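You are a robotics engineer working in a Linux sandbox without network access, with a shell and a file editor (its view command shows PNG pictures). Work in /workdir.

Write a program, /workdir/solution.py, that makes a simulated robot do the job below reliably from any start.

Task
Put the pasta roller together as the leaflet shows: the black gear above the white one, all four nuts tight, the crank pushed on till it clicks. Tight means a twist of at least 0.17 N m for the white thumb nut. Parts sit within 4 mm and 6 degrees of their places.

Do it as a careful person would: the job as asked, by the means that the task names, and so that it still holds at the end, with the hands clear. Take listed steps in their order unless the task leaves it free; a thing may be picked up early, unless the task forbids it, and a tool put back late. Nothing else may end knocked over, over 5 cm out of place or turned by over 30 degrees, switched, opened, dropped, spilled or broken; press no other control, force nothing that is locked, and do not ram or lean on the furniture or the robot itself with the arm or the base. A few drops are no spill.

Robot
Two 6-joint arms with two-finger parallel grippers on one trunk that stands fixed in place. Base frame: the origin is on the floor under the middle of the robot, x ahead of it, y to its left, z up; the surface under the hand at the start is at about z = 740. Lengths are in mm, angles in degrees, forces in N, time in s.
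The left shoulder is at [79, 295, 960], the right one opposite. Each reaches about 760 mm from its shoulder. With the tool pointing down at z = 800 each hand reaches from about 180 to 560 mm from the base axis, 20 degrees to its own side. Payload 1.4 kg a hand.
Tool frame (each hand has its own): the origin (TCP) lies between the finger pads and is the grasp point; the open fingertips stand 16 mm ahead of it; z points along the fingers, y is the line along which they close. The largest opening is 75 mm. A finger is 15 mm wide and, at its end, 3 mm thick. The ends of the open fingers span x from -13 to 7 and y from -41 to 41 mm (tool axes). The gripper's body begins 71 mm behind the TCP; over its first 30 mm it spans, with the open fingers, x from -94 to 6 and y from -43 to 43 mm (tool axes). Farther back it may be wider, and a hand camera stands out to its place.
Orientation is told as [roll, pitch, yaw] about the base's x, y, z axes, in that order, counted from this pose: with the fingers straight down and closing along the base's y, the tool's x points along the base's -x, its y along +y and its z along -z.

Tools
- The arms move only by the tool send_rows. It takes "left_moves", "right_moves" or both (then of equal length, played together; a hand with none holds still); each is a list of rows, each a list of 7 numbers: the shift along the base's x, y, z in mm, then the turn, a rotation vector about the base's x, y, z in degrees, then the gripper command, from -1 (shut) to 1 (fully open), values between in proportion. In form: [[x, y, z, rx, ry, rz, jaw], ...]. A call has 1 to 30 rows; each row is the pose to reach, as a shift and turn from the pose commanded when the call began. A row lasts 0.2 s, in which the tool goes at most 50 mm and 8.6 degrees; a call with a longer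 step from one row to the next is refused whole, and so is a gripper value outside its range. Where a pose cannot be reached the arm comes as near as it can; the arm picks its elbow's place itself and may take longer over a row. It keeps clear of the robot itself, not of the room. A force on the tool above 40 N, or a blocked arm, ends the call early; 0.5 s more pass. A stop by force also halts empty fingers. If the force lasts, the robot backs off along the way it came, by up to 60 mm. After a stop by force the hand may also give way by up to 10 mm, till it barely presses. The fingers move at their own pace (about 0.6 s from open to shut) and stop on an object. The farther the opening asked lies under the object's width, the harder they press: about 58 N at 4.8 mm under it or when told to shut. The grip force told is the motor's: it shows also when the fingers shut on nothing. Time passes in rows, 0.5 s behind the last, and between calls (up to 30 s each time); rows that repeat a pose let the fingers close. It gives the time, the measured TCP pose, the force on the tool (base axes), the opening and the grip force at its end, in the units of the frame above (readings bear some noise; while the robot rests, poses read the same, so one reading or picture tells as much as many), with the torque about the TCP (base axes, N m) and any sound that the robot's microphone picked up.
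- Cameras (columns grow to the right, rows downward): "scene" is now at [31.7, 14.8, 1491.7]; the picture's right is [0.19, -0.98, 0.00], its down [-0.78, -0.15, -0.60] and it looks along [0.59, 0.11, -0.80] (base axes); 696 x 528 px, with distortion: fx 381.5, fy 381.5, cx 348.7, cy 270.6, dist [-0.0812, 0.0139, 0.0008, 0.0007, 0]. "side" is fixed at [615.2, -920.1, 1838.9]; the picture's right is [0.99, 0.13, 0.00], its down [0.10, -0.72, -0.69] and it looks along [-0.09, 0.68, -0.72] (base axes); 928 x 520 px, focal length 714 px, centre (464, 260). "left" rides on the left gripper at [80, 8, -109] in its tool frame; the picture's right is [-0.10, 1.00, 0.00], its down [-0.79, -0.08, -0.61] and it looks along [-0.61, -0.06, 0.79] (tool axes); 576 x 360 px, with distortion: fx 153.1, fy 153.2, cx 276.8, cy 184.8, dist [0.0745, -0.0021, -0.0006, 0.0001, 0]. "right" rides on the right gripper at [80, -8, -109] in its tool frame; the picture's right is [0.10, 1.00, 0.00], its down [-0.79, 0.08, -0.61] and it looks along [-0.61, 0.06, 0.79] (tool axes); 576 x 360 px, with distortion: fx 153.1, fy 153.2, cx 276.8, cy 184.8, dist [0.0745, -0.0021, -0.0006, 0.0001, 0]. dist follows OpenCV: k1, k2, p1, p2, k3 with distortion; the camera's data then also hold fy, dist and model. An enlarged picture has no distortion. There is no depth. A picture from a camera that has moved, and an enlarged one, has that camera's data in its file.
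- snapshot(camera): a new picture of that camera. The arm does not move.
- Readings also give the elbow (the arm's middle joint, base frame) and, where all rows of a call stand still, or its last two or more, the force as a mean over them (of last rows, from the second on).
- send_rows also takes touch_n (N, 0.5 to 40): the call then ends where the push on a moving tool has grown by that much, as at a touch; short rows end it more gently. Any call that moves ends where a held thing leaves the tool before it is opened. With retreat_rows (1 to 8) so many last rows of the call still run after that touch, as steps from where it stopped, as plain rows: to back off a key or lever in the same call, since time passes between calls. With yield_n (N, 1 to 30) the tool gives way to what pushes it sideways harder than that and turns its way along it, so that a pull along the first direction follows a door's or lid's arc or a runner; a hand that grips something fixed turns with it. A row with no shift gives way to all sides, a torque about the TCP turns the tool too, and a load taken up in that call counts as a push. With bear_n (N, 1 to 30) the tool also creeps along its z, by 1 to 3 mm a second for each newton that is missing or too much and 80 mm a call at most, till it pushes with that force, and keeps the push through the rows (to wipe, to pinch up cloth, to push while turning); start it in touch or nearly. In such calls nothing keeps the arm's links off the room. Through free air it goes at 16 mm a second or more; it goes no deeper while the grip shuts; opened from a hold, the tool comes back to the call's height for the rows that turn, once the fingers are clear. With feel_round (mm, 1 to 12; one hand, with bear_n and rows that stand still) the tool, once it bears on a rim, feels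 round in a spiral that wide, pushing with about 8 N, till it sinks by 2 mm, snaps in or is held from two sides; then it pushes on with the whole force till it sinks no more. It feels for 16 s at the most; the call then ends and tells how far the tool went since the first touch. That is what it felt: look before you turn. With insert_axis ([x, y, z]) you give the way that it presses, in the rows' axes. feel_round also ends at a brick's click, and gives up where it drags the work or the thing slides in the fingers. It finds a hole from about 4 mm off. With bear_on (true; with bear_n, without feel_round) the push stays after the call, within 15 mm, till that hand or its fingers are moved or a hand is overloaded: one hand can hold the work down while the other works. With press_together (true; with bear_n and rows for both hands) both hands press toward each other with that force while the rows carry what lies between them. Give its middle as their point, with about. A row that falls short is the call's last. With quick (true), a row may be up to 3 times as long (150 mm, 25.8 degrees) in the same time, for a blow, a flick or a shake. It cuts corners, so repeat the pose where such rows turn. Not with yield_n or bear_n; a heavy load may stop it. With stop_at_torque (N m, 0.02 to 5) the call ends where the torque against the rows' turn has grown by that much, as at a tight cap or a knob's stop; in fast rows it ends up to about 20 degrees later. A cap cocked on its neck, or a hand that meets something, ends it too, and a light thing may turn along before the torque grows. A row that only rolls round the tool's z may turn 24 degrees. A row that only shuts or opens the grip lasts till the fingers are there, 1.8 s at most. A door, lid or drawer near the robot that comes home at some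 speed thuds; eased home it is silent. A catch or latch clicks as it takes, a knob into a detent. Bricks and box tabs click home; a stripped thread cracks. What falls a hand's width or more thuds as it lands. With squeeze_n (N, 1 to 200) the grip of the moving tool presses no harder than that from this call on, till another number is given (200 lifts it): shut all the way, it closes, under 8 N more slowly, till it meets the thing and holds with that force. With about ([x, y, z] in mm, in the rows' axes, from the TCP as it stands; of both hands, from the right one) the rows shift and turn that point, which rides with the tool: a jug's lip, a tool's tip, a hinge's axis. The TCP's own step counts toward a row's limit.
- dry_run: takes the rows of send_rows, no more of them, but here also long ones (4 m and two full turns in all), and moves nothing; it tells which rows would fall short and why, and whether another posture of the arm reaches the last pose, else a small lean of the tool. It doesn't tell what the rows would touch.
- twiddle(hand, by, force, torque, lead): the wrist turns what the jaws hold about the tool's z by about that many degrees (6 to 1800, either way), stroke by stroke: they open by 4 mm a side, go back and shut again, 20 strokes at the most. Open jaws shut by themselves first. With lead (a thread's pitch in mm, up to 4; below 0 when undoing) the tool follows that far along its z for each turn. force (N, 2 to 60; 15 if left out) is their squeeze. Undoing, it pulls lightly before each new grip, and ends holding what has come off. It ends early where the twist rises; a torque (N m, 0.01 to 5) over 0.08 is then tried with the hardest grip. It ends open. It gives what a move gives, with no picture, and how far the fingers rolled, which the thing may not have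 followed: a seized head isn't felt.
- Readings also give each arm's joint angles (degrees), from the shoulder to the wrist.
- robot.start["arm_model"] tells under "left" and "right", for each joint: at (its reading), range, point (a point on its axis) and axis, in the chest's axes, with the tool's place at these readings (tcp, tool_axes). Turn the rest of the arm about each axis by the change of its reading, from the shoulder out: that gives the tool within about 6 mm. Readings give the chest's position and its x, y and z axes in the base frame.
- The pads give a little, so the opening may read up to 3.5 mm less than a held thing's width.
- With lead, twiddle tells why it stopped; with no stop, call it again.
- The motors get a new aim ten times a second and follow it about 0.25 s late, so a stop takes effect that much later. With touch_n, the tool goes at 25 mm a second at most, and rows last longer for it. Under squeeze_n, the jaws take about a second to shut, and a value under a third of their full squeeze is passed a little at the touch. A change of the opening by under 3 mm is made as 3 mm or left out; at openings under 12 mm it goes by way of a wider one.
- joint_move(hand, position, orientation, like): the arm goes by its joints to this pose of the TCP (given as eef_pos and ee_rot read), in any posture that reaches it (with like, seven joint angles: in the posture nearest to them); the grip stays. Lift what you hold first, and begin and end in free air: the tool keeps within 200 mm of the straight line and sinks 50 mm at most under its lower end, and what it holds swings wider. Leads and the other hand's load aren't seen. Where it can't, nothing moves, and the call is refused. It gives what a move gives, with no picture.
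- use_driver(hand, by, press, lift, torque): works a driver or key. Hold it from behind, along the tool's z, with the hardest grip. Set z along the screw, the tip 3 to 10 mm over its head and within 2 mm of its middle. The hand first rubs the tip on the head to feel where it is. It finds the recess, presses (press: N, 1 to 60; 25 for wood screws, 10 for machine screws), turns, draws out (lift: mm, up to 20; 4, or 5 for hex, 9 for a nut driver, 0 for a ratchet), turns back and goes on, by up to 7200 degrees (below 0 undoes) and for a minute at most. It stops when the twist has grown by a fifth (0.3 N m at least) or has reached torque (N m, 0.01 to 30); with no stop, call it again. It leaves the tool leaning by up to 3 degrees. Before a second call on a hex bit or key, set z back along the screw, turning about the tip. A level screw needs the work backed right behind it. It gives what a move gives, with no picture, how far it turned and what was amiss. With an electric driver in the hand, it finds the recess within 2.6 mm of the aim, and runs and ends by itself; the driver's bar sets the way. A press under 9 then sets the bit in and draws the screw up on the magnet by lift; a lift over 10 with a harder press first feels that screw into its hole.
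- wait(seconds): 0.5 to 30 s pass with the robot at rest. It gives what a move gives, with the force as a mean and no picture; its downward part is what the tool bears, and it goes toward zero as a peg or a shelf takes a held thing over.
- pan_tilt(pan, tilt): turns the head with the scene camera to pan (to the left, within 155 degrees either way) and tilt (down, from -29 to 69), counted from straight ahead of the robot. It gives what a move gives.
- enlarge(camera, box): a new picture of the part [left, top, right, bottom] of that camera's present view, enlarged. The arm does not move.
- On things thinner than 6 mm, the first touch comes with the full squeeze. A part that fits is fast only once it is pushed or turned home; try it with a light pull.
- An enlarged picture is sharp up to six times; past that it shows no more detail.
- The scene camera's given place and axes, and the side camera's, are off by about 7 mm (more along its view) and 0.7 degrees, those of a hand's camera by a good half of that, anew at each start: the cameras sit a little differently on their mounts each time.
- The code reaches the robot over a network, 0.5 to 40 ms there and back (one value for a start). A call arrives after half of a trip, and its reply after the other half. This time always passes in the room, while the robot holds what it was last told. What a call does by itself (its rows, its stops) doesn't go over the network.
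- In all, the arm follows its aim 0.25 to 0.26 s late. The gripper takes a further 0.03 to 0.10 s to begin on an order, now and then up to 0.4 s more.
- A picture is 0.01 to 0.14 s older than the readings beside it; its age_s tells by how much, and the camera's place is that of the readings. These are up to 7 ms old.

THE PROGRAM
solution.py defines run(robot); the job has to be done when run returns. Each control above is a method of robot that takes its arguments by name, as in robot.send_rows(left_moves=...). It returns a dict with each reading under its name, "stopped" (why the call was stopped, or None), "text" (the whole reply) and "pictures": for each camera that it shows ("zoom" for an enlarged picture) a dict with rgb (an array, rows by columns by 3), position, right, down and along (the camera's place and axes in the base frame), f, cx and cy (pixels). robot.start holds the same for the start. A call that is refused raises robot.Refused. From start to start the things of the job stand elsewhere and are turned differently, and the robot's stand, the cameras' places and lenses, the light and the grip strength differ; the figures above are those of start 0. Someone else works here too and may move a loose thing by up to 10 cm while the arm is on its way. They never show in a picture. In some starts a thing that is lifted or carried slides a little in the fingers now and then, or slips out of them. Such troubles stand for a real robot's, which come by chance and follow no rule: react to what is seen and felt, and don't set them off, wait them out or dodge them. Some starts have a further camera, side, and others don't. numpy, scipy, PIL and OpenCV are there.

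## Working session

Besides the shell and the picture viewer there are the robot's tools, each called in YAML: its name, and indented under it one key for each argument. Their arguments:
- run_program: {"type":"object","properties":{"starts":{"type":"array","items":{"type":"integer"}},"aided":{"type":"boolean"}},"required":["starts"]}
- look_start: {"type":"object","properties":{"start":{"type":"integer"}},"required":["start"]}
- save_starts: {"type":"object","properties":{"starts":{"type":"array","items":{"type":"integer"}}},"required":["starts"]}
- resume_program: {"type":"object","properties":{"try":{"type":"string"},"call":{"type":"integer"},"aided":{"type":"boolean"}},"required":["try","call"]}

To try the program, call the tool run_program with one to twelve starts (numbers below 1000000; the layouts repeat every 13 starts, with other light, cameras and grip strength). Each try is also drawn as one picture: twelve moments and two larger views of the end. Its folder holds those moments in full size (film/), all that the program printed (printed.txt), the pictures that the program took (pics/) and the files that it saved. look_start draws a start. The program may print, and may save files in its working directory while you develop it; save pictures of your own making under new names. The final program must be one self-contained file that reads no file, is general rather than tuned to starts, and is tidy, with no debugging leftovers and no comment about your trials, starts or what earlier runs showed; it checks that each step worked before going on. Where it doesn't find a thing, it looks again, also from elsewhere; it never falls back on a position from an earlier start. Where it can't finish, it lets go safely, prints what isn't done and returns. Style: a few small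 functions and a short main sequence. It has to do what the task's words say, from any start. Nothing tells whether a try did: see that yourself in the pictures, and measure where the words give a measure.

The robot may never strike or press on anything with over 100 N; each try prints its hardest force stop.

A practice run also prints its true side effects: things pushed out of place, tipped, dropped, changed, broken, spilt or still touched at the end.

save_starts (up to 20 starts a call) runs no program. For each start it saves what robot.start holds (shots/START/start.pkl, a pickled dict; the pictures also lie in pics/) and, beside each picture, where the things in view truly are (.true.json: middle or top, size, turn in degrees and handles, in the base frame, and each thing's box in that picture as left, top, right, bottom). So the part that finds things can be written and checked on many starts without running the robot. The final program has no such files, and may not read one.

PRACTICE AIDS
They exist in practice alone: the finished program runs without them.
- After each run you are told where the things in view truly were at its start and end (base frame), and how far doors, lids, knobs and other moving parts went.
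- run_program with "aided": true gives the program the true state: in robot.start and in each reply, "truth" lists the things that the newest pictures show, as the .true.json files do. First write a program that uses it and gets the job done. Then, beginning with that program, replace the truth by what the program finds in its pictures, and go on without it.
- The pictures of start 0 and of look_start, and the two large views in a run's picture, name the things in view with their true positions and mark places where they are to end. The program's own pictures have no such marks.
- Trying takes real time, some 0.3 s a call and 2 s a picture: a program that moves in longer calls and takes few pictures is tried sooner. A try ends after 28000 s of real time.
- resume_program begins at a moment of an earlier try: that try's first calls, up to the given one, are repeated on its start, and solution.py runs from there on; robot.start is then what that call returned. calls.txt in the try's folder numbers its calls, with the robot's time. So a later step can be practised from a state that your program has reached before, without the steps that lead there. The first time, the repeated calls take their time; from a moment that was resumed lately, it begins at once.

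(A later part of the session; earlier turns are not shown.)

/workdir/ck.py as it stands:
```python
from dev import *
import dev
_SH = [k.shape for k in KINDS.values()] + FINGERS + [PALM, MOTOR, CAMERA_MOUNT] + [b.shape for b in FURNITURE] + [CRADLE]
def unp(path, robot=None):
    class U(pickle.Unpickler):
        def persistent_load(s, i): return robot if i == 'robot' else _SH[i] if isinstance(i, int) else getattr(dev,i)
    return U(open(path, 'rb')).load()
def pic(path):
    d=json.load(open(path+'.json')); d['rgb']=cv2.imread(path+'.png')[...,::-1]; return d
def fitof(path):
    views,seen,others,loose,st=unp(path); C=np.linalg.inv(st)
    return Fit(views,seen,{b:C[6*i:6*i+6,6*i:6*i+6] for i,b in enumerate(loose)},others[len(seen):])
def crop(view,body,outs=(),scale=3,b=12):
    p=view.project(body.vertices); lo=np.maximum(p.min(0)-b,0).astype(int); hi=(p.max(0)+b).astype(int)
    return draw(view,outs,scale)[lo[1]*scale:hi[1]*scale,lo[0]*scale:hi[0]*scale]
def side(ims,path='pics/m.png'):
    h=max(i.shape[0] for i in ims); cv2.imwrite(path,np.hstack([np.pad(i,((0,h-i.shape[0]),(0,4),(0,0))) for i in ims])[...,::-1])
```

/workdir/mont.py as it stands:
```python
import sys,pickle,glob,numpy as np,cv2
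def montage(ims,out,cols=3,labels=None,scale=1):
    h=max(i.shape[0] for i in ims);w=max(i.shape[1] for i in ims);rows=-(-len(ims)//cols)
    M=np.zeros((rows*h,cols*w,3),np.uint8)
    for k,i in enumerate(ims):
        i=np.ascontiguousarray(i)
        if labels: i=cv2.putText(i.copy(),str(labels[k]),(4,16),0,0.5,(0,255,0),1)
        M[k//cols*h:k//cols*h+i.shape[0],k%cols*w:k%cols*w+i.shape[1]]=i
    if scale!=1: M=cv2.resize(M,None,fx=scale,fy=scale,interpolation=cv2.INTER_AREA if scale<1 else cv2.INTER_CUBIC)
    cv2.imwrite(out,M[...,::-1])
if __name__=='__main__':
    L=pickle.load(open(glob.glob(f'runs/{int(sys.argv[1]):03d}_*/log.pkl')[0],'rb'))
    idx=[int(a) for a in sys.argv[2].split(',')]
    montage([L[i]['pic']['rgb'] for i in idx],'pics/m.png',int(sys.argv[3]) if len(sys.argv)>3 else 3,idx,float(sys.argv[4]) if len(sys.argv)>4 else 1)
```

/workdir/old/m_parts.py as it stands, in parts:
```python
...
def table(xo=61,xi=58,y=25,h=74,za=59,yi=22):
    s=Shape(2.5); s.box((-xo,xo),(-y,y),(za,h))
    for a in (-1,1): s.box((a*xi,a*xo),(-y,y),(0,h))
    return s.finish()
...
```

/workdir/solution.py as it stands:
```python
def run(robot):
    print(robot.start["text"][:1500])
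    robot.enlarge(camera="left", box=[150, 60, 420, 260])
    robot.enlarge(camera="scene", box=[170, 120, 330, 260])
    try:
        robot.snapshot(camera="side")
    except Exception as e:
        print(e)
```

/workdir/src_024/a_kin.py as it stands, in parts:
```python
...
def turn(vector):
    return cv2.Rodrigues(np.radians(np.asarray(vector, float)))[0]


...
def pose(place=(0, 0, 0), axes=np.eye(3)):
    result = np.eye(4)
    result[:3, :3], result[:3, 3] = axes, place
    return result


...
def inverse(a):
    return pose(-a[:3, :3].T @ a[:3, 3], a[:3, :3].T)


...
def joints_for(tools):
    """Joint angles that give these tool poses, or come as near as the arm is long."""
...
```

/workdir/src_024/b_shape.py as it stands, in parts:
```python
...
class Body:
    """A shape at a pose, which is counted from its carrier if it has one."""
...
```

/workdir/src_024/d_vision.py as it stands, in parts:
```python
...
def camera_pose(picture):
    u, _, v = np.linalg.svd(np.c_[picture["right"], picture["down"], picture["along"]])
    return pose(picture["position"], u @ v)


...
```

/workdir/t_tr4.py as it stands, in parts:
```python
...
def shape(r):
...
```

resume_program:
  try: "024_start103"
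  call: 148

```text
start 103: the program ran to its end; ended at 288 s after 3 calls; force stops 0; side effects: none; picture: runs/025_start103/film.png
truly, at the start (base frame, mm): red roller frame middle [542.0, 127.0, 808.0], turned -124.0 degrees; white-geared roller middle [451.0, 431.0, 770.0], turned 1.0 degrees; feed table middle [596.0, 487.0, 785.0], turned -89.0 degrees; bridge plate middle [597.0, 352.0, 753.0], turned 1.0 degrees; black-geared roller middle [521.0, 422.0, 770.0], turned 1.0 degrees; feed table middle [684.0, 488.0, 785.0], turned -89.0 degrees; bridge plate middle [677.0, 353.0, 753.0], turned 1.0 degrees; brass bearing block middle [448.0, -82.0, 765.0], turned -91.0 degrees; brass bearing block middle [447.0, -148.0, 765.0], turned -91.0 degrees; brass bearing block middle [446.0, -214.0, 765.0], turned -91.0 degrees; brass bearing block middle [445.0, -280.0, 765.0], turned -91.0 degrees; flour tray middle [608.0, -123.0, 758.0], turned -91.0 degrees; white thumb nut middle [515.0, -83.0, 756.0], turned 89.0 degrees; white thumb nut middle [514.0, -149.0, 756.0], turned 89.0 degrees; white thumb nut middle [513.0, -215.0, 756.0], turned 89.0 degrees; white thumb nut middle [512.0, -281.0, 756.0], turned 89.0 degrees
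truly, at the end (base frame, mm): red roller frame middle [335.0, 86.0, 808.0], turned -86.0 degrees; white-geared roller middle [451.0, 431.0, 770.0], turned 1.0 degrees; feed table middle [395.0, 90.0, 789.0], turned 94.0 degrees; bridge plate middle [597.0, 352.0, 753.0], turned 1.0 degrees; black-geared roller middle [521.0, 422.0, 770.0], turned 1.0 degrees; feed table middle [809.0, 442.0, 777.0], turned -98.0 degrees; bridge plate middle [677.0, 353.0, 753.0], turned 1.0 degrees; brass bearing block middle [448.0, -82.0, 765.0], turned -91.0 degrees; brass bearing block middle [447.0, -148.0, 765.0], turned -91.0 degrees; brass bearing block middle [446.0, -214.0, 765.0], turned -91.0 degrees; brass bearing block middle [445.0, -280.0, 765.0], turned -91.0 degrees; flour tray middle [334.0, 87.0, 762.0], turned 94.0 degrees; white thumb nut middle [515.0, -83.0, 756.0], turned 89.0 degrees; white thumb nut middle [514.0, -149.0, 756.0], turned 89.0 degrees; white thumb nut middle [513.0, -215.0, 756.0], turned 89.0 degrees; white thumb nut middle [512.0, -281.0, 756.0], turned 89.0 degrees
time_s: 288.0
left_eef_pos: [675.2, 469.6, 884.6]
left_ee_rot: [26.5, 14.4, -88.8]
left_contact_force: [2.9, 0.2, -0.3]
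left_moment: [-0.03, 0.0, 0.01]
left_grip_width: 0.0
left_finger_force: 42.5
left_joint angles: [-9.2, 66.8, 0.0, 32.7, 51.9, 99.1, -103.8]
left_elbow: [319.2, 341.8, 1064.0]
right_eef_pos: [213.6, -455.6, 1012.4]
right_ee_rot: [-0.2, -0.8, -45.5]
right_contact_force: [-0.1, -0.5, -1.4]
right_moment: [-0.04, -0.05, 0.01]
right_grip_width: 9.9
right_finger_force: 0.0
right_joint angles: [-45.3, -2.5, 0.0, 99.5, 82.1, 90.2, 0.3]
right_elbow: [66.2, -306.0, 1224.1]
left joints allow a turn about the tool's z of: [10.0, -10.0]
chest position: [0.1, 0.0, 960.1]
chest axes: [[1.0, 0.0, 0.0], [0.0, 1.0, 0.0], [0.0, 0.0, 1.0]]
head pan, tilt: [10.0, 55.1]
stopped in row 7 (left hand): the held thing left the tool; the commanded pose is now the measured one
```

```bash
cd /workdir; cp final_024.py solution.py; for f in $(grep -l "left the tool" runs/0[12]*/log.txt); do echo "== $f"; grep -E "plan|left the tool|found [a-z ]*\[" $f | sed -e 's/array//g; s/  */ /g; s/[(),]//g; s/\[ /[/g; s/\. / /g' | grep -B1 -A1 "left the tool" | grep -v "^--" | cut -c1-125 | sed 's/: the held thing.*//'; done; for s in 51 52 53 54 55 56 57 58 59; do W=200 ./lg 23 $s 0 400 | awk '/STEP 3$/{f=1} /STEP 5$/{f=0} f' | grep plan | cut -d' ' -f6-34 | cut -c1-150; echo; done
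```

```text
== runs/014_start3/log.txt
299 476s plan block [444 -70 765.] 'right' 23 [0 0 30.] [0 0 -1.] 'q' [30 55 69 52 -1 -24.] 'to' [351 4 820.] [44 42 77 58 -0
306 489s TEXT send_rows stopped in row 5 right hand
307 489s SETBACK stopped in row 5 right hand
312 498s plan black roller [502 389 770.] 'left' 32 [15 0 0.] [-0 0 -1.] 'q' [5 49 85 46 -0 -99.] 'to' [353 84 847.] [-43 34 
== runs/014_start5/log.txt
229 383s plan nut [290 -100 748.] 'left' 23.5 [0  0  21.5] [0 0 -1.] 'q' [-64 65 54 60 1 -24.] 'to' [315 500 872.] [37 22 98 
230 388s TEXT send_rows stops so far: 1 | stopped in row 11 left hand
231 389s SETBACK stopped in row 11 left hand
== runs/015_start11/log.txt
731 1132s plan nut [517 -208 756.] 'right' 23.5 [0  0  21.5] [0 0 -1.] 'q' [15 53 76 50 0 72.] 'to' [369 1 871.] [48 42 67 70
813 1267s TEXT send_rows stopped in row 13 right hand
813 1267s SETBACK stopped in row 13 right hand
831 1290s TEXT send_rows stopped in row 7 right hand
831 1290s SETBACK stopped in row 7 right hand
849 1314s TEXT send_rows stopped in row 8 right hand
849 1314s SETBACK stopped in row 8 right hand
856 1323s plan nut [518 -274 756.] 'right' 23.5 [0  0  21.5] [0 0 -1.] 'q' [-4 50 82 47 1 -89.] 'to' [319 2 871.] [43 28 90 6
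936 1453s TEXT send_rows stopped in row 14 right hand
936 1453s SETBACK stopped in row 14 right hand
954 1476s TEXT send_rows stopped in row 8 right hand
954 1476s SETBACK stopped in row 8 right hand
972 1500s TEXT send_rows stopped in row 14 right hand
972 1500s SETBACK stopped in row 14 right hand
979 1510s plan crank [631 -242 759.] 'right' 7 [20.5  19.47 7.84] [0  0.5  -0.87] 'q' [7 56 73 20 -2 -7.] 'to' [344 -19 847.]
== runs/015_start2/log.txt
641 1090s plan nut [284 -96 748.] 'left' 23.5 [0  0  21.5] [0 0 -1.] 'q' [-65 62 60 52 -0 -29.] 'to' [326 164 871.] [-34 14 1
724 1240s TEXT send_rows stopped in row 14 left hand
724 1240s SETBACK stopped in row 14 left hand
735 1251s found nut [501 -88 756 -0 -0 -0.]
745 1251s found feed table [457 -71 785 -0 -0 -0.]
753 1280s TEXT send_rows stopped in row 8 left hand
753 1280s SETBACK stopped in row 8 left hand
764 1289s found nut [501 -88 756 -0 -0 -0.]
774 1289s found feed table [457 -71 785 -0 0 -0.]
782 1318s TEXT send_rows stopped in row 8 left hand
782 1318s SETBACK stopped in row 8 left hand
789 1327s plan nut [501 -220 756.] 'right' 23.5 [0  0  21.5] [0 0 -1.] 'q' [14 51 80 47 3 74.] 'to' [375 4 871.] [38 41 69 68
873 1466s TEXT send_rows stopped in row 11 right hand
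873 1466s SETBACK stopped in row 11 right hand
884 1475s found nut [501 -88 756 -0 -0 -0.]
894 1475s found feed table [457 -71 785 -0 -0 -0.]
903 1508s TEXT send_rows stopped in row 11 right hand
903 1508s SETBACK stopped in row 11 right hand
914 1518s found nut [501 -88 756 -0 -0 -0.]
924 1518s found feed table [457 -71 785 -0 0 -0.]
933 1552s TEXT send_rows stopped in row 10 right hand
933 1552s SETBACK stopped in row 10 right hand
940 1561s plan nut [501 -154 756.] 'right' 23.5 [0  0  21.5] [0 0 -1.] 'q' [12 50 82 46 3 -104.] 'to' [326 4 871.] [54 33 82 
1028 1701s TEXT send_rows stopped in row 10 right hand
1028 1701s SETBACK stopped in row 10 right hand
1039 1710s found nut [501 -88 756 -0 -0 -0.]
1049 1710s found feed table [457 -71 785 -0 -0 -0.]
1057 1743s TEXT send_rows stopped in row 8 right hand
1057 1743s SETBACK stopped in row 8 right hand
1068 1752s found nut [501 -88 756 -0 -0 -0.]
1078 1752s found feed table [457 -71 785 -0 0 -0.]
1086 1784s TEXT send_rows stopped in row 8 right hand
1086 1784s SETBACK stopped in row 8 right hand
1093 1794s plan crank [614 -258 759.] 'right' 7 [20.5  19.48 7.83] [0  0.5  -0.87] 'q' [5 54 77 17 -0 -7.] 'to' [351 -16 847.
== runs/015_start3/log.txt
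525 826s plan nut [287 -102 748.] 'left' 23.5 [0  0  21.5] [0 0 -1.] 'q' [-60 67 51 62 -2 4.] 'to' [371 166 871.] [-31 18 105
616 976s TEXT send_rows stopped in row 14 left hand
616 976s SETBACK stopped in row 14 left hand
635 998s TEXT send_rows stopped in row 7 left hand
635 998s SETBACK stopped in row 7 left hand
654 1018s TEXT send_rows stopped in row 7 left hand
654 1018s SETBACK stopped in row 7 left hand
661 1027s plan nut [510 -202 756.] 'right' 23.5 [0  0  21.5] [0 0 -1.] 'q' [19 53 76 48 -1 77.] 'to' [290 -100 740.] [35 25 1
674 1050s plan nut [288 -104 748.] 'left' 23.5 [0  0  21.5] [0 0 -1.] 'q' [-60 67 49 63 -2 6.] 'to' [321 164 871.] [-34 13 11
756 1184s TEXT send_rows stopped in row 14 left hand
756 1184s SETBACK stopped in row 14 left hand
775 1206s TEXT send_rows stopped in row 7 left hand
775 1206s SETBACK stopped in row 7 left hand
794 1227s TEXT send_rows stopped in row 7 left hand
794 1227s SETBACK stopped in row 7 left hand
801 1235s plan nut [511 -136 756.] 'right' 23.5 [0  0  21.5] [0 0 -1.] 'q' [26 59 64 53 -1 70.] 'to' [375 5 871.] [51 35 78 6
885 1370s TEXT send_rows stopped in row 1 right hand
885 1370s SETBACK stopped in row 1 right hand
904 1394s TEXT send_rows stopped in row 7 right hand
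904 1394s SETBACK stopped in row 7 right hand
924 1419s TEXT send_rows stopped in row 7 right hand
924 1419s SETBACK stopped in row 7 right hand
931 1428s plan nut [512 -70 756.] 'right' 23.5 [0  0  21.5] [0 0 -1.] 'q' [24 57 68 51 -1 -108.] 'to' [324 4 871.] [55 37 75 
1015 1564s TEXT send_rows stopped in row 14 right hand
1015 1564s SETBACK stopped in row 14 right hand
1034 1588s TEXT send_rows stopped in row 7 right hand
1034 1588s SETBACK stopped in row 7 right hand
1053 1611s TEXT send_rows stopped in row 8 right hand
1053 1611s SETBACK stopped in row 8 right hand
1060 1620s plan crank [623 -241 759.] 'right' 7 [20.5  19.48 7.84] [0  0.5  -0.87] 'q' [9 55 75 17 -6 -3.] 'to' [351 -15 847.
== runs/015_start7/log.txt
685 1062s plan nut [284 -104 748.] 'left' 23.5 [0  0  21.5] [-0 -0 -1.] 'q' [-63 63 58 55 -4 -16.] 'to' [323 169 871.] [-24 1
767 1198s TEXT send_rows stopped in row 14 left hand
767 1198s SETBACK stopped in row 14 left hand
785 1220s TEXT send_rows stopped in row 8 left hand
785 1220s SETBACK stopped in row 8 left hand
803 1240s TEXT send_rows stopped in row 8 left hand
803 1240s SETBACK stopped in row 8 left hand
810 1249s plan nut [502 -227 756.] 'right' 23.5 [0  0  21.5] [0 0 -1.] 'q' [16 51 81 47 -1 76.] 'to' [361 5 871.] [41 32 84 6
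901 1400s TEXT send_rows stopped in row 13 right hand
901 1400s SETBACK stopped in row 13 right hand
920 1426s TEXT send_rows stopped in row 9 right hand
920 1426s SETBACK stopped in row 9 right hand
938 1450s TEXT send_rows stopped in row 8 right hand
938 1450s SETBACK stopped in row 8 right hand
945 1459s plan nut [505 -292 756.] 'right' 23.5 [0  0  21.5] [0 0 -1.] 'q' [-4 48 86 44 -1 -84.] 'to' [312 9 871.] [58 33 81 
1030 1597s TEXT send_rows stopped in row 14 right hand
1030 1597s SETBACK stopped in row 14 right hand
1048 1621s TEXT send_rows stopped in row 7 right hand
1048 1621s SETBACK stopped in row 7 right hand
1066 1644s TEXT send_rows stopped in row 7 right hand
1066 1644s SETBACK stopped in row 7 right hand
1073 1654s plan crank [617 -260 759.] 'right' 7 [20.5  19.47 7.84] [0  0.5  -0.87] 'q' [7 54 78 17 -3 -3.] 'to' [335 -13 847.
== runs/018_start13/log.txt
401 1140s plan feed table [342 426 765.] 'left' 3 [-61.99 8.72 32.85] [0.21 -0.73 -0.65] 'q' [-3 58 90 72 25 -26.] 'to' [310 
409 1186s TEXT send_rows stopped in row 3 left hand
409 1186s SETBACK stopped in row 3 left hand
423 1195s found feed table [336 457 765 84 39 39 73.]
== runs/018_start23/log.txt
324 545s plan nut [489 -267 756.] 'right' 23.5 [0  -0  21.5] [-0 0 -1.] 'q' [1 55 73 53 0 -29.] 'to' [290 -100 740.] [32 27 1
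331 563s TEXT send_rows stopped in row 22 right hand
331 563s SETBACK stopped in row 22 right hand
342 572s found nut [288 -102 748 0 0 0 73.]
== runs/020_start24/log.txt
429 818s plan nut [287 -104 748.] 'left' 23.5 [0  0  21.5] [-0 -0 -1.] 'q' [-66 51 81 47 -2 -109.] 'to' [310 165 871.] [-25 1
498 960s TEXT send_rows stopped in row 10 left hand
498 960s SETBACK stopped in row 10 left hand
516 980s plan nut [510 -215 756.] 'right' 23.5 [0  0  21.5] [0 0 -1.] 'q' [16 54 75 50 1 71.] 'to' [358 5 871.] [51 38 73 67 
== runs/021_start28/log.txt
274 539s plan block [439 -291 765.] 'right' 23 [0 0 30.] [0 0 -1.] 'q' [-0 42 94 42 3 -2.] 'to' [338 2 820.] [42 40 80 58 3 -
280 553s TEXT send_rows stopped in row 7 right hand
280 553s SETBACK stopped in row 7 right hand
291 561s found block [390 -304 753 -6 67 -2 66.]
== runs/021_start34/log.txt
255 504s plan block [442 -85 765.] 'right' 23 [0 0 30.] [0 0 -1.] 'q' [26 57 66 59 -1 -30.] 'to' [344 14 820.] [43 45 72 66 -
262 518s TEXT send_rows stopped in row 7 right hand
262 518s SETBACK stopped in row 7 right hand
273 527s found block [435 -127 760 55 77 -55 73.]
== runs/022_start46/log.txt
165 321s plan white roller [435 407 770.] 'left' 32 [-15.12 0  1.14] [0.1  0  -0.99] 'q' [14 36 107 35 -8 -100.] 'to' [337 84
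171 367s TEXT send_rows stopped in row 6 left hand
171 367s SETBACK stopped in row 6 left hand
184 376s found white roller [434 408 770 -0 -0 -84 64.]
209 454s plan block [433 -120 765.] 'right' 23 [0  -1.66 29.83] [0  0.21 -0.98] 'q' [22 61 62 67 4 -18.] 'to' [338 164 820.] 
215 464s TEXT send_rows stopped in row 5 right hand
215 464s SETBACK stopped in row 5 right hand
227 473s found block [437 -119 765 -0 -0 91 77.]
== runs/023_start48/log.txt
109 247s plan block [305 -212 757.] 'right' 23 [0 0 22.] [0 0 -1.] 'q' [28 19 140 20 4 90.] 'to' [302 -92 740.] [38 35 112 31
116 262s TEXT send_rows stopped in row 6 right hand
116 262s SETBACK stopped in row 6 right hand
129 273s found block [305 -209 757 -0 -0 32 77.]
== runs/023_start50/log.txt
107 211s plan feed table [575 497 785.] 'left' 50 [0 0 66.] [0.59 0  -0.81] 'q' [14 69 37 64 34 72.] 'to' [397 82 754.] [-26 
116 235s TEXT send_rows stopped in row 7 left hand
116 235s SETBACK stopped in row 7 left hand
129 244s found feed table [543 502 785 0 -0 87 79.]
== runs/023_start53/log.txt
183 385s plan block [432 -148 765.] 'right' 23 [0 0 34.] [0 0 -1.] 'q' [20 53 75 57 1 -18.] 'to' [336 4 786.] [42 47 76 61 1 
191 401s TEXT send_rows stopped in row 7 right hand
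191 401s SETBACK stopped in row 7 right hand
202 410s found block [444 -148 765 -0 -0 87 76.]
709 1415s plan crank [618 -241 759.] 'right' 7 [20.5  20.46 7.94] [0  0.41 -0.91] 'q' [8 69 47 45 -1 -5.] 'to' [336 -10 846.]
717 1431s TEXT send_rows stopped in row 7 right hand
717 1431s SETBACK stopped in row 7 right hand
726 1441s found crank [563 -256 759 -145 -107 1 69.]
[597 485 785] 'left' 50 [-25. 0. 66] [0.1  -0.1  -0.99] 'q' [11. 66. 42. 62. 6. -103] 'to' [310. 500. 740] [25. 27. 115. 34. 9.
[311 499 777] 'left' 50 [-25. 0. 66] [-0. 0. -1] 'q' [43. 21. 122. 34. 1. 105] 'to' [396. 94. 754] [-34. 35. 97. 46. -0. -55] cost
[685 487 785] 'left' 50 [-25. 0. 66] [0.19 -0.41 -0.89] 'q' [9. 74. 33. 45. 8. -105] 'to' [310. 500. 740] [18. 23. 128. 15. 25. -55] cost
[308 501 777] 'left' 50 [-25. 0. 66] [-0. 0. -1] 'q' [44. 20. 123. 34. 1. 100] 'to' [277. 87. 754] [-48. 19. 121. 38. -0. -41] cost

[572 492 785] 'left' 50 [-25. 0. 66] [0.1  -0.21 -0.97] 'q' [11. 64. 49. 60. 3. -107] 'to' [310. 500. 740] [18. 21. 126. 27. 8. -87]
[303 498 777] 'left' 50 [-25. 0. 66] [-0. 0. -1] 'q' [37. 26. 115. 43. -0. 75] 'to' [395. 92. 754] [-33. 44. 81. 60. -2. -60] cost
[660 496 785] 'left' 50 [-25. 0. 66] [0.09 -0.5  -0.86] 'q' [10. 74. 35. 45. 1. -107] 'to' [320. 300. 740] [-14. 42. 96. 60. 26. 9]
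[319 296 777] 'left' 50 [25. 0. 66] [-0. 0. -1] 'q' [-3. 22. 122. 41. -1. -8] 'to' [276. 83. 754] [-44. 27. 110. 48. -2. -49] cost

[586 486 785] 'left' 50 [0. 0. 66] [0.74 0  -0.67] 'q' [9. 70. 38. 61. 50. 73] 'to' [396. 84. 754] [-21. 27. 117. 15. -42. -64]
[674 486 785] 'left' 50 [-25. 0. 66] [0.19 -0.41 -0.89] 'q' [8. 71. 39. 45. 10. -106] 'to' [310. 500. 740] [16. 24. 127. 19. 28. -54] cost
[584 471 785] 'left' 50 [-25. 0. 66] [0.5  0  -0.87] 'q' [10. 68. 38. 66. 32. 70] 'to' [277. 85. 754] [-35. 7. 139. 17. -22.

[580 467 785] 'left' 50 [0. 0. 78] [-0. 0. -1] 'q' [14. 61. 46. 67. 1. -110] 'to' [398. 80. 754] [-41. 35. 92. 47. 0. -55] cost
[668 463 785] 'left' 50 [-25. 0. 66] [0.1  -0.31 -0.95] 'q' [8. 64. 47. 44. 4. -106] 'to' [310. 500. 740] [22. 17. 131. 15. 17. -58]
[307 501 777] 'left' 50 [-25. 0. 66] [-0. 0. -1] 'q' [45. 17. 126. 31. 1. 102] 'to' [278. 83. 754] [-51. 18. 122. 34. 1. -44] cost

[587 440 785] 'left' 50 [-25. 0. 66] [0.5  0  -0.87] 'q' [8. 67. 39. 66. 29. 76] 'to' [400. 79. 754] [-24. 28. 109. 32. -29.
[674 430 785] 'left' 50 [-25. 0. 66] [0.2  -0.31 -0.93] 'q' [4. 73. 34. 53. 7. -102] 'to' [310. 500. 740] [19. 27. 121. 25. 21. -51]
[307 506 777] 'left' 50 [-25. 0. 66] [-0. 0. -1] 'q' [44. 24. 119. 37. 0. 104] 'to' [282. 86. 754] [-47. 21. 120. 39. -2. -45] cost

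[578 486 785] 'left' 50 [-25. 0. 66] [0.1  -0.1  -0.99] 'q' [11. 65. 44. 64. 4. -101] 'to' [310. 500. 740] [23. 30. 111. 39. 8.
[308 499 777] 'left' 50 [25. 0. 66] [-0. 0. -1] 'q' [34. 25. 117. 38. -0. -63] 'to' [409. 90. 754] [-33. 42. 86. 53. -1. -58] cost
[667 486 785] 'left' 50 [-25. 0. 66] [0.19 -0.41 -0.89] 'q' [8. 72. 37. 46. 7. -103] 'to' [310. 500. 740] [16. 15. 143. 1. 16. -82] cost
[309 502 777] 'left' 50 [-25. 0. 66] [-0. 0. -1] 'q' [40. 25. 117. 39. -1. 76] 'to' [290. 94. 754] [-44. 23. 115. 42. -1. -47] cost

[583 486 785] 'left' 50 [0. 0. 66] [0.67 0  -0.74] 'q' [10. 68. 41. 58. 42. 74] 'to' [399. 82. 754] [-24. 29. 111. 22. -38. -62]
[671 483 785] 'left' 50 [-25. 0. 66] [0.19 -0.41 -0.89] 'q' [8. 69. 43. 41. 8. -102] 'to' [320. 300. 740] [-12. 39. 102. 54. 23. 14] cost
[323 287 777] 'left' 50 [25. 0. 66] [-0. 0. -1] 'q' [-5. 16. 130. 33. 2. 3] 'to' [279. 89. 754] [-48. 21. 119. 39. 1. -44] cost

[574 448 785] 'left' 50 [25. 0. 66] [0.1  0  -0.99] 'q' [14. 67. 40. 70. 6. -100] 'to' [397. 88. 754] [-35. 39. 92. 52. 3.
[662 450 785] 'left' 50 [-25. 0. 66] [0.1  -0.31 -0.95] 'q' [8. 72. 33. 55. 3. -96] 'to' [310. 500. 740] [24. 23. 125. 19. 16. -53]
[308 500 777] 'left' 50 [-25. 0. 66] [-0. 0. -1] 'q' [46. 22. 121. 35. 0. 104] 'to' [278. 83. 754] [-47. 19. 121. 38. -2. -38] cost

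[577 461 785] 'left' 50 [25. 0. 66] [0.1  0  -0.99] 'q' [16. 66. 42. 68. 3. -102] 'to' [396. 80. 754] [-37. 38. 93. 49. 2.
[665 470 785] 'left' 50 [0. 0. 66] [0.29 -0.31 -0.9] 'q' [10. 74. 33. 50. 14. -101] 'to' [310. 500. 740] [25. 15. 143. 2. 17. -92] cost
[310 503 777] 'left' 50 [-25. 0. 66] [-0. 0. -1] 'q' [46. 22. 120. 35. -2. 69] 'to' [276. 84. 754] [-48. 18. 123. 36. -3. -45] cost
```

```bash
cd /workdir && grep -c "plan feed table.*'right'.*754" runs/0[12]*/log.txt | grep -v ":0"; cat dev.py | head -40; cat > t104.py <<'E'
from ck import *
fr=Body(KINDS['frame'].shape,pose((334,96,740),turn(-86*Z)),name='frame')
th=[fr,Body(KINDS['tray'].shape,pose((0,0,13.6)),fr,'tray'),Body(KINDS['feed table'].shape,pose((0,60,13.6)),fr,'feed table')]
ims=[]
for k in (250,258,322,329,392,432):
    p=pic('runs/024_start104/pics/%d_zoom'%k)
    print(k,p['position'],p['along'],p['f'],p['cx'],p['cy'],p['rgb'].shape)
    ims.append(cv2.resize(p['rgb'],None,fx=1,fy=1))
cv2.imwrite('pics/m.png',np.vstack([np.hstack(ims[:3]),np.hstack(ims[3:])])[...,::-1])
E
python t104.py
```

```text
runs/015_start2/log.txt:1
import pickle,glob,time,json,os,sys
for f in sorted(glob.glob('/workdir/src/[a-y]_*.py')): exec(compile(open(f).read(),f,'exec'))
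from mont import montage
np.set_printoptions(precision=2,suppress=True,linewidth=170)
def rd(r,h): return pose(r[h+'_eef_pos'], Rotation.from_euler('xyz',r[h+'_ee_rot'],degrees=True).as_matrix()@DOWN)
def load(n,s='*'): return pickle.load(open(glob.glob(f'/workdir/runs/{n:03d}_start{s}/log.pkl')[0],'rb'))
def draw(view,outs,scale=1):
    im=cv2.resize(view.image.astype(np.uint8),None,fx=scale,fy=scale,interpolation=cv2.INTER_CUBIC)
    for o in outs:
        if o.view is not view or not len(o.points): continue
        o.search(4); g,w=o.match(1.0)
        for p,k in zip(o.pixels(),w):
            cv2.circle(im,tuple(np.round(((p+0.5)*scale-0.5)*16).astype(int)),int(10*max(1,scale*.8)),(0,255,0) if k>0.4 else (255,0,255),-1,cv2.LINE_AA,4)
    return im
def truth_bodies(things):
    out=[]
    for t in things:
        n=t['name']; c=np.array(t['centre']); y=t['yaw']
        k=[k for k,w in (('frame','frame'),('tray','tray'),('feed table','feed'),('block','block'),('white roller','white-g'),('black roller','black-g'),('bridge','bridge'),('nut','nut'),('crank','crank')) if w in n][0]
        if 'roller' in k: T=pose(c,turn((y-90)*Z))@pose([5 if k[0]=='w' else -4,0,0])
        else: T=pose([c[0],c[1],t['foot_top_z'][0]],turn(y*Z))
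        out.append(Body(KINDS[k].shape,T,name=k))
    return out
def start_truth(s):
    T={}
    for f in glob.glob(f'/workdir/shots/{s%13}/pics/*.true.json'):
        for t in json.load(open(f))['things']: T[(t['name'],tuple(t['centre']))]=t
    return truth_bodies(T.values())
250 [306.4, -7.3, 958.0] [-0.1086, 0.6564, -0.7465] 270.2 278.3 196.3 (358, 576, 3)
258 [299.7, 15.8, 968.6] [-0.0656, 0.4716, -0.8794] 270.0 279.7 175.3 (358, 576, 3)
322 [301.4, -7.0, 947.3] [-0.1119, 0.6659, -0.7376] 270.2 279.7 197.9 (358, 576, 3)
329 [300.2, 0.5, 951.3] [-0.0949, 0.6139, -0.7837] 263.0 282.8 192.6 (358, 576, 3)
392 [303.5, -22.0, 966.2] [-0.0816, 0.5732, -0.8153] 282.8 283.8 188.7 (358, 576, 3)
432 [302.2, -5.0, 950.1] [-0.1095, 0.6509, -0.7512] 272.6 279.7 196.5 (358, 576, 3)
```

View /workdir/pics/m.png

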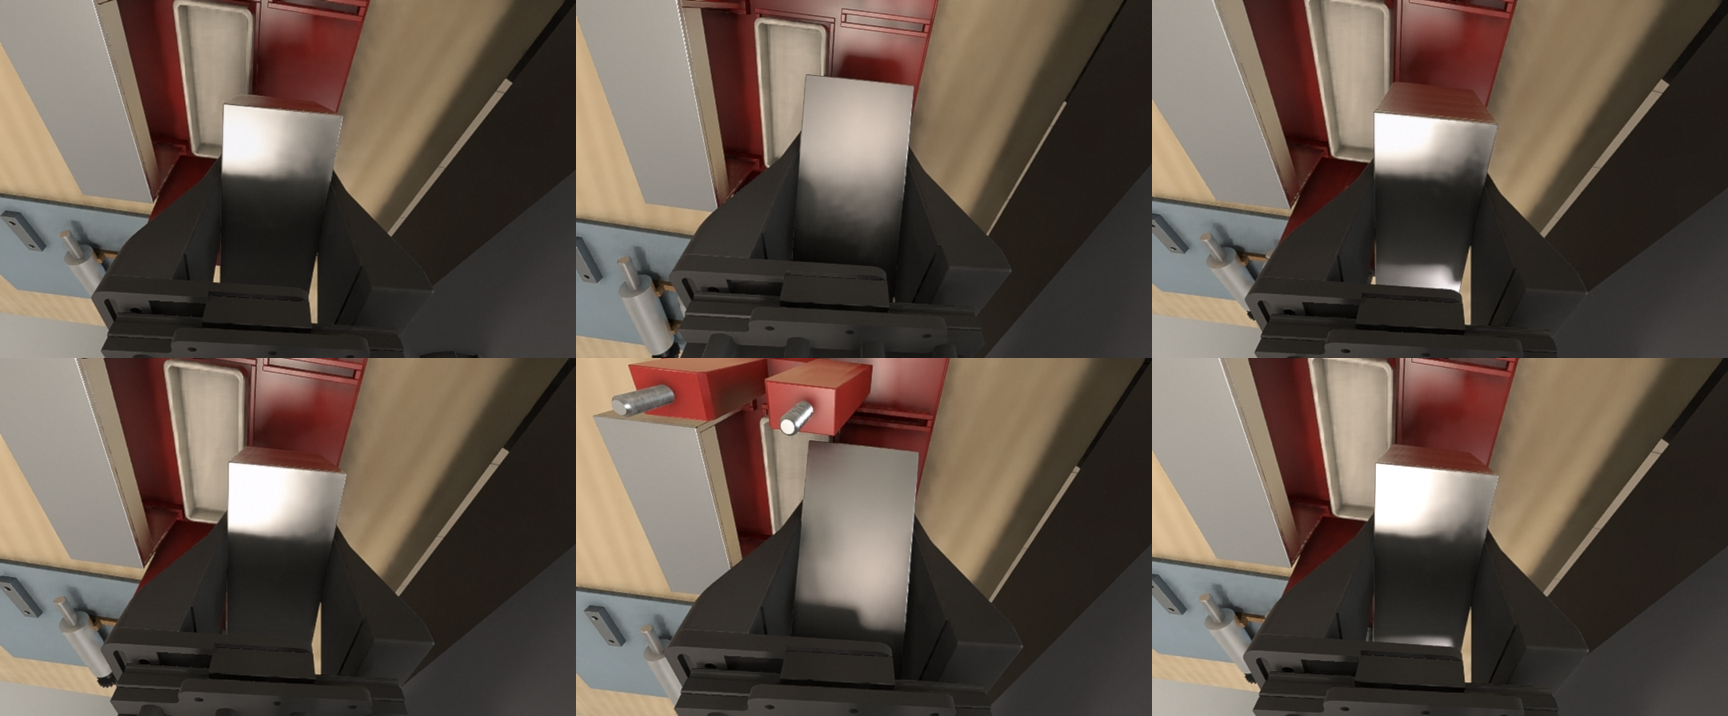

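```bash
cd /workdir && cat > t104.py <<'E'
from ck import *
for k in (206,210,222,226,244,250,302,315,322,372,385,392,405,424,432,481):
    p=pic('runs/024_start104/pics/%d_zoom'%k)
    mount=pose((80,-8,-109),np.c_[[0.1,1,0],[-0.79,0.08,-0.61],[-0.61,0.06,0.79]]) if k>222 else pose((80,8,-109),np.c_[[-0.1,1,0],[-0.79,-0.08,-0.61],[-0.61,-0.06,0.79]])
    T=camera_pose(p)@inverse(mount)
    print(k,T[:3,3].round(),T[:3,2].round(2),joints_for(pose(-SHOULDERS[-1 if k>222 else 1])@T).round())
ims=[pic('runs/024_start104/pics/%d_zoom'%k)['rgb'][:356,:572] for k in (222,226,244,302,315,385)]
cv2.imwrite('pics/m.png',np.vstack([np.hstack(ims[:3]),np.hstack(ims[3:])])[...,::-1])
E
python t104.py; ls runs/024_start104/film
```

```text
206 [376. 510. 821.] [-0.37  0.22 -0.9 ] [ 30.  41.  86.  66.  22. 104.]
210 [334. 557. 829.] [ 0.41 -0.43 -0.8 ] [  53.   34.   98.   56.  -36. -101.]
222 [ 305. -120.  827.] [-0.5  -0.47 -0.72] [-42.  60.  67.  57. -43.  84.]
226 [ 297. -182.  843.] [-0.06 -0.01 -1.  ] [ 18.  14. 122.  47.   0. -61.]
244 [ 304. -174.  843.] [-0.06 -0.01 -1.  ] [ 19.  16. 120.  48.   0. -60.]
250 [292.  80. 855.] [ 0.01  0.07 -1.  ] [61. 48. 65. 64.  2. 34.]
302 [ 329. -191.  846.] [-0.45  0.35 -0.82] [  4.  41.  96.  71.  22. -41.]
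315 [ 307. -176.  841.] [-0.07 -0.02 -1.  ] [ 18.  17. 119.  48.   0. -59.]
322 [287.  81. 846.] [ 0.    0.09 -0.99] [62. 47. 68. 60.  2. 33.]
372 [ 322. -184.  844.] [-0.29  0.21 -0.93] [  9.  29. 106.  59.  14. -50.]
385 [ 304. -172.  843.] [-0.06 -0.02 -1.  ] [ 19.  16. 119.  48.   0. -62.]
392 [293.  53. 854.] [ 0.02 -0.04 -1.  ] [61. 48. 66. 67. -2. 33.]
405 [ 306. -173.  849.] [-0.06 -0.02 -1.  ] [ 19.  16. 118.  50.   0. -62.]
424 [ 340. -205.  838.] [ 0.01 -0.06 -1.  ] [ 13.  19. 117.  45.  -3. -57.]
432 [288.  81. 847.] [ 0.01  0.07 -1.  ] [62. 49. 66. 62.  1. 33.]
481 [ 408. -212.  817.] [-0.15  0.39 -0.91] [ -1.  43.  92.  55.  23. -45.]
00_0s.png
01_60s.png
02_84s.png
03_129s.png
04_162s.png
05_236s.png
06_300s.png
07_478s.png
08_598s.png
09_825s.png
10_971s.png
11_1091s.png
```

View /workdir/pics/m.png

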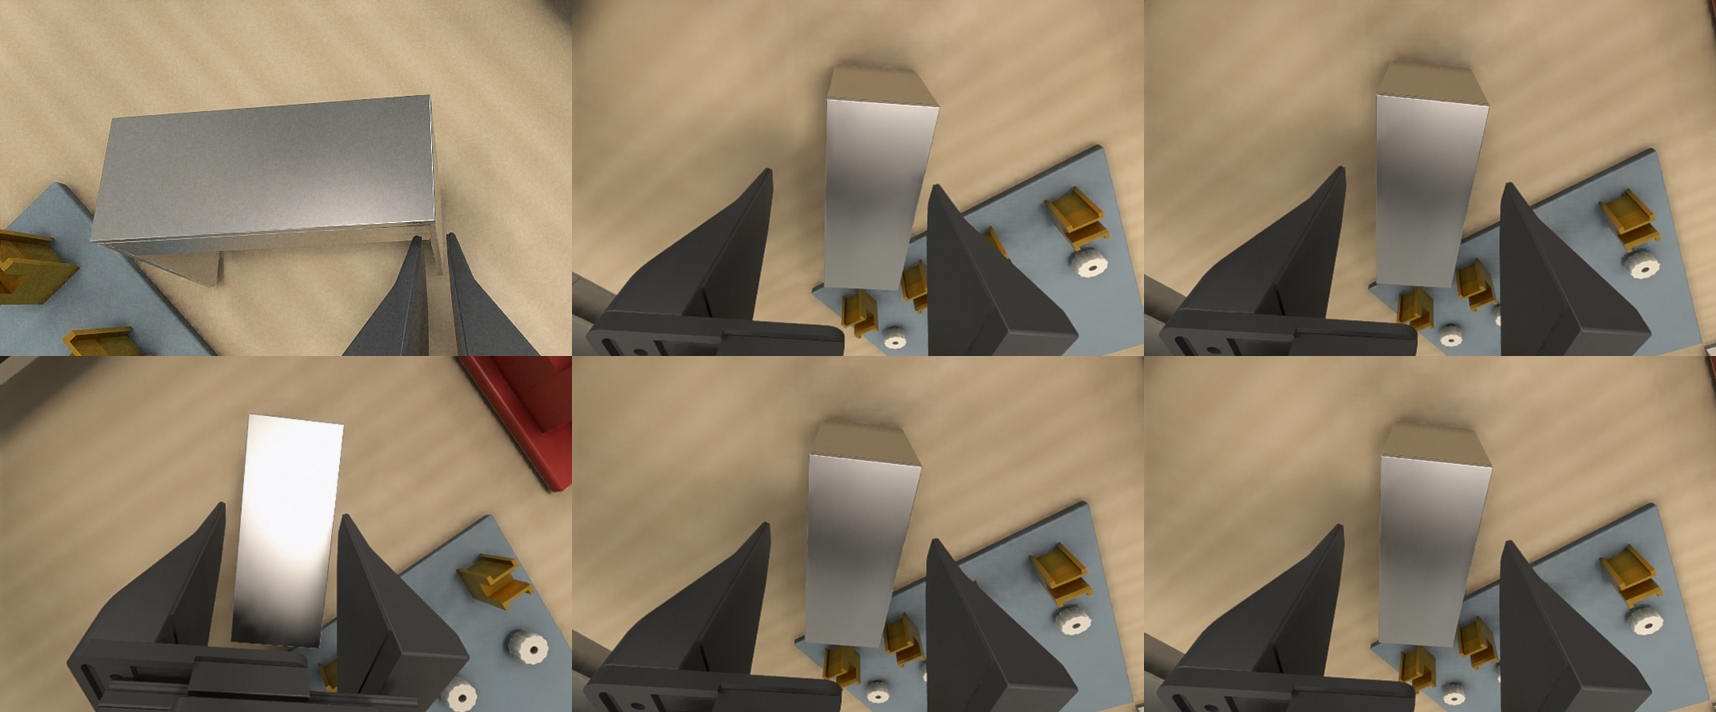

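```bash
cd /workdir && python - <<'E'
import cv2,numpy as np
im=cv2.imread('runs/024_start104/film/07_478s.png'); print(im.shape); h,w=im.shape[:2]
a=cv2.resize(im[int(.4*h):int(.85*h),int(.3*w):int(.75*w)],(800,600),interpolation=cv2.INTER_CUBIC)
b=cv2.imread('runs/024_start104/pics/250_zoom.png')[0:358,100:400]
b=cv2.resize((255*(b/255.)**.55).astype(np.uint8),(503,600),interpolation=cv2.INTER_CUBIC)
cv2.imwrite('pics/m.png',np.hstack([a,b]))
E
cat sway.py
```

```text
(400, 640, 3)
from ck import *
import re
for d in sorted(glob.glob('runs/%03d_start*'%int(sys.argv[1]))):
    job,_=unp(d+'/ck1.pkl'); M=pickle.load(open(d+'/mov.pkl','rb')); L=open(d+'/log.txt').read().split('\n'); k=-1; out=[]; seen=set()
    for l in L:
        if '  go ' in l: k+=1; cg=int(l.split()[0])
        if '  fit ' in l:
            c=int(l.split()[0])
            if c in seen or c!=cg+2 or c<12: continue
            seen.add(c); v=unp(glob.glob(d+f'/v/{c}_*.pkl')[0])[0][0]; a=[a for a in job.arms if a.name==M[k][0]][0]
            if v.camera.name!=a.name: continue
            out.append((length((v.told@inverse(a.mount)-a.shoulder@chain(M[k][8])[0])[:3,3]),c))
    e=np.array([o[0] for o in out]); print(d[-7:],len(e),np.percentile(e,[50,75,90]),[(round(float(a),1),c) for a,c in sorted(out)[::-1][:8]])
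```

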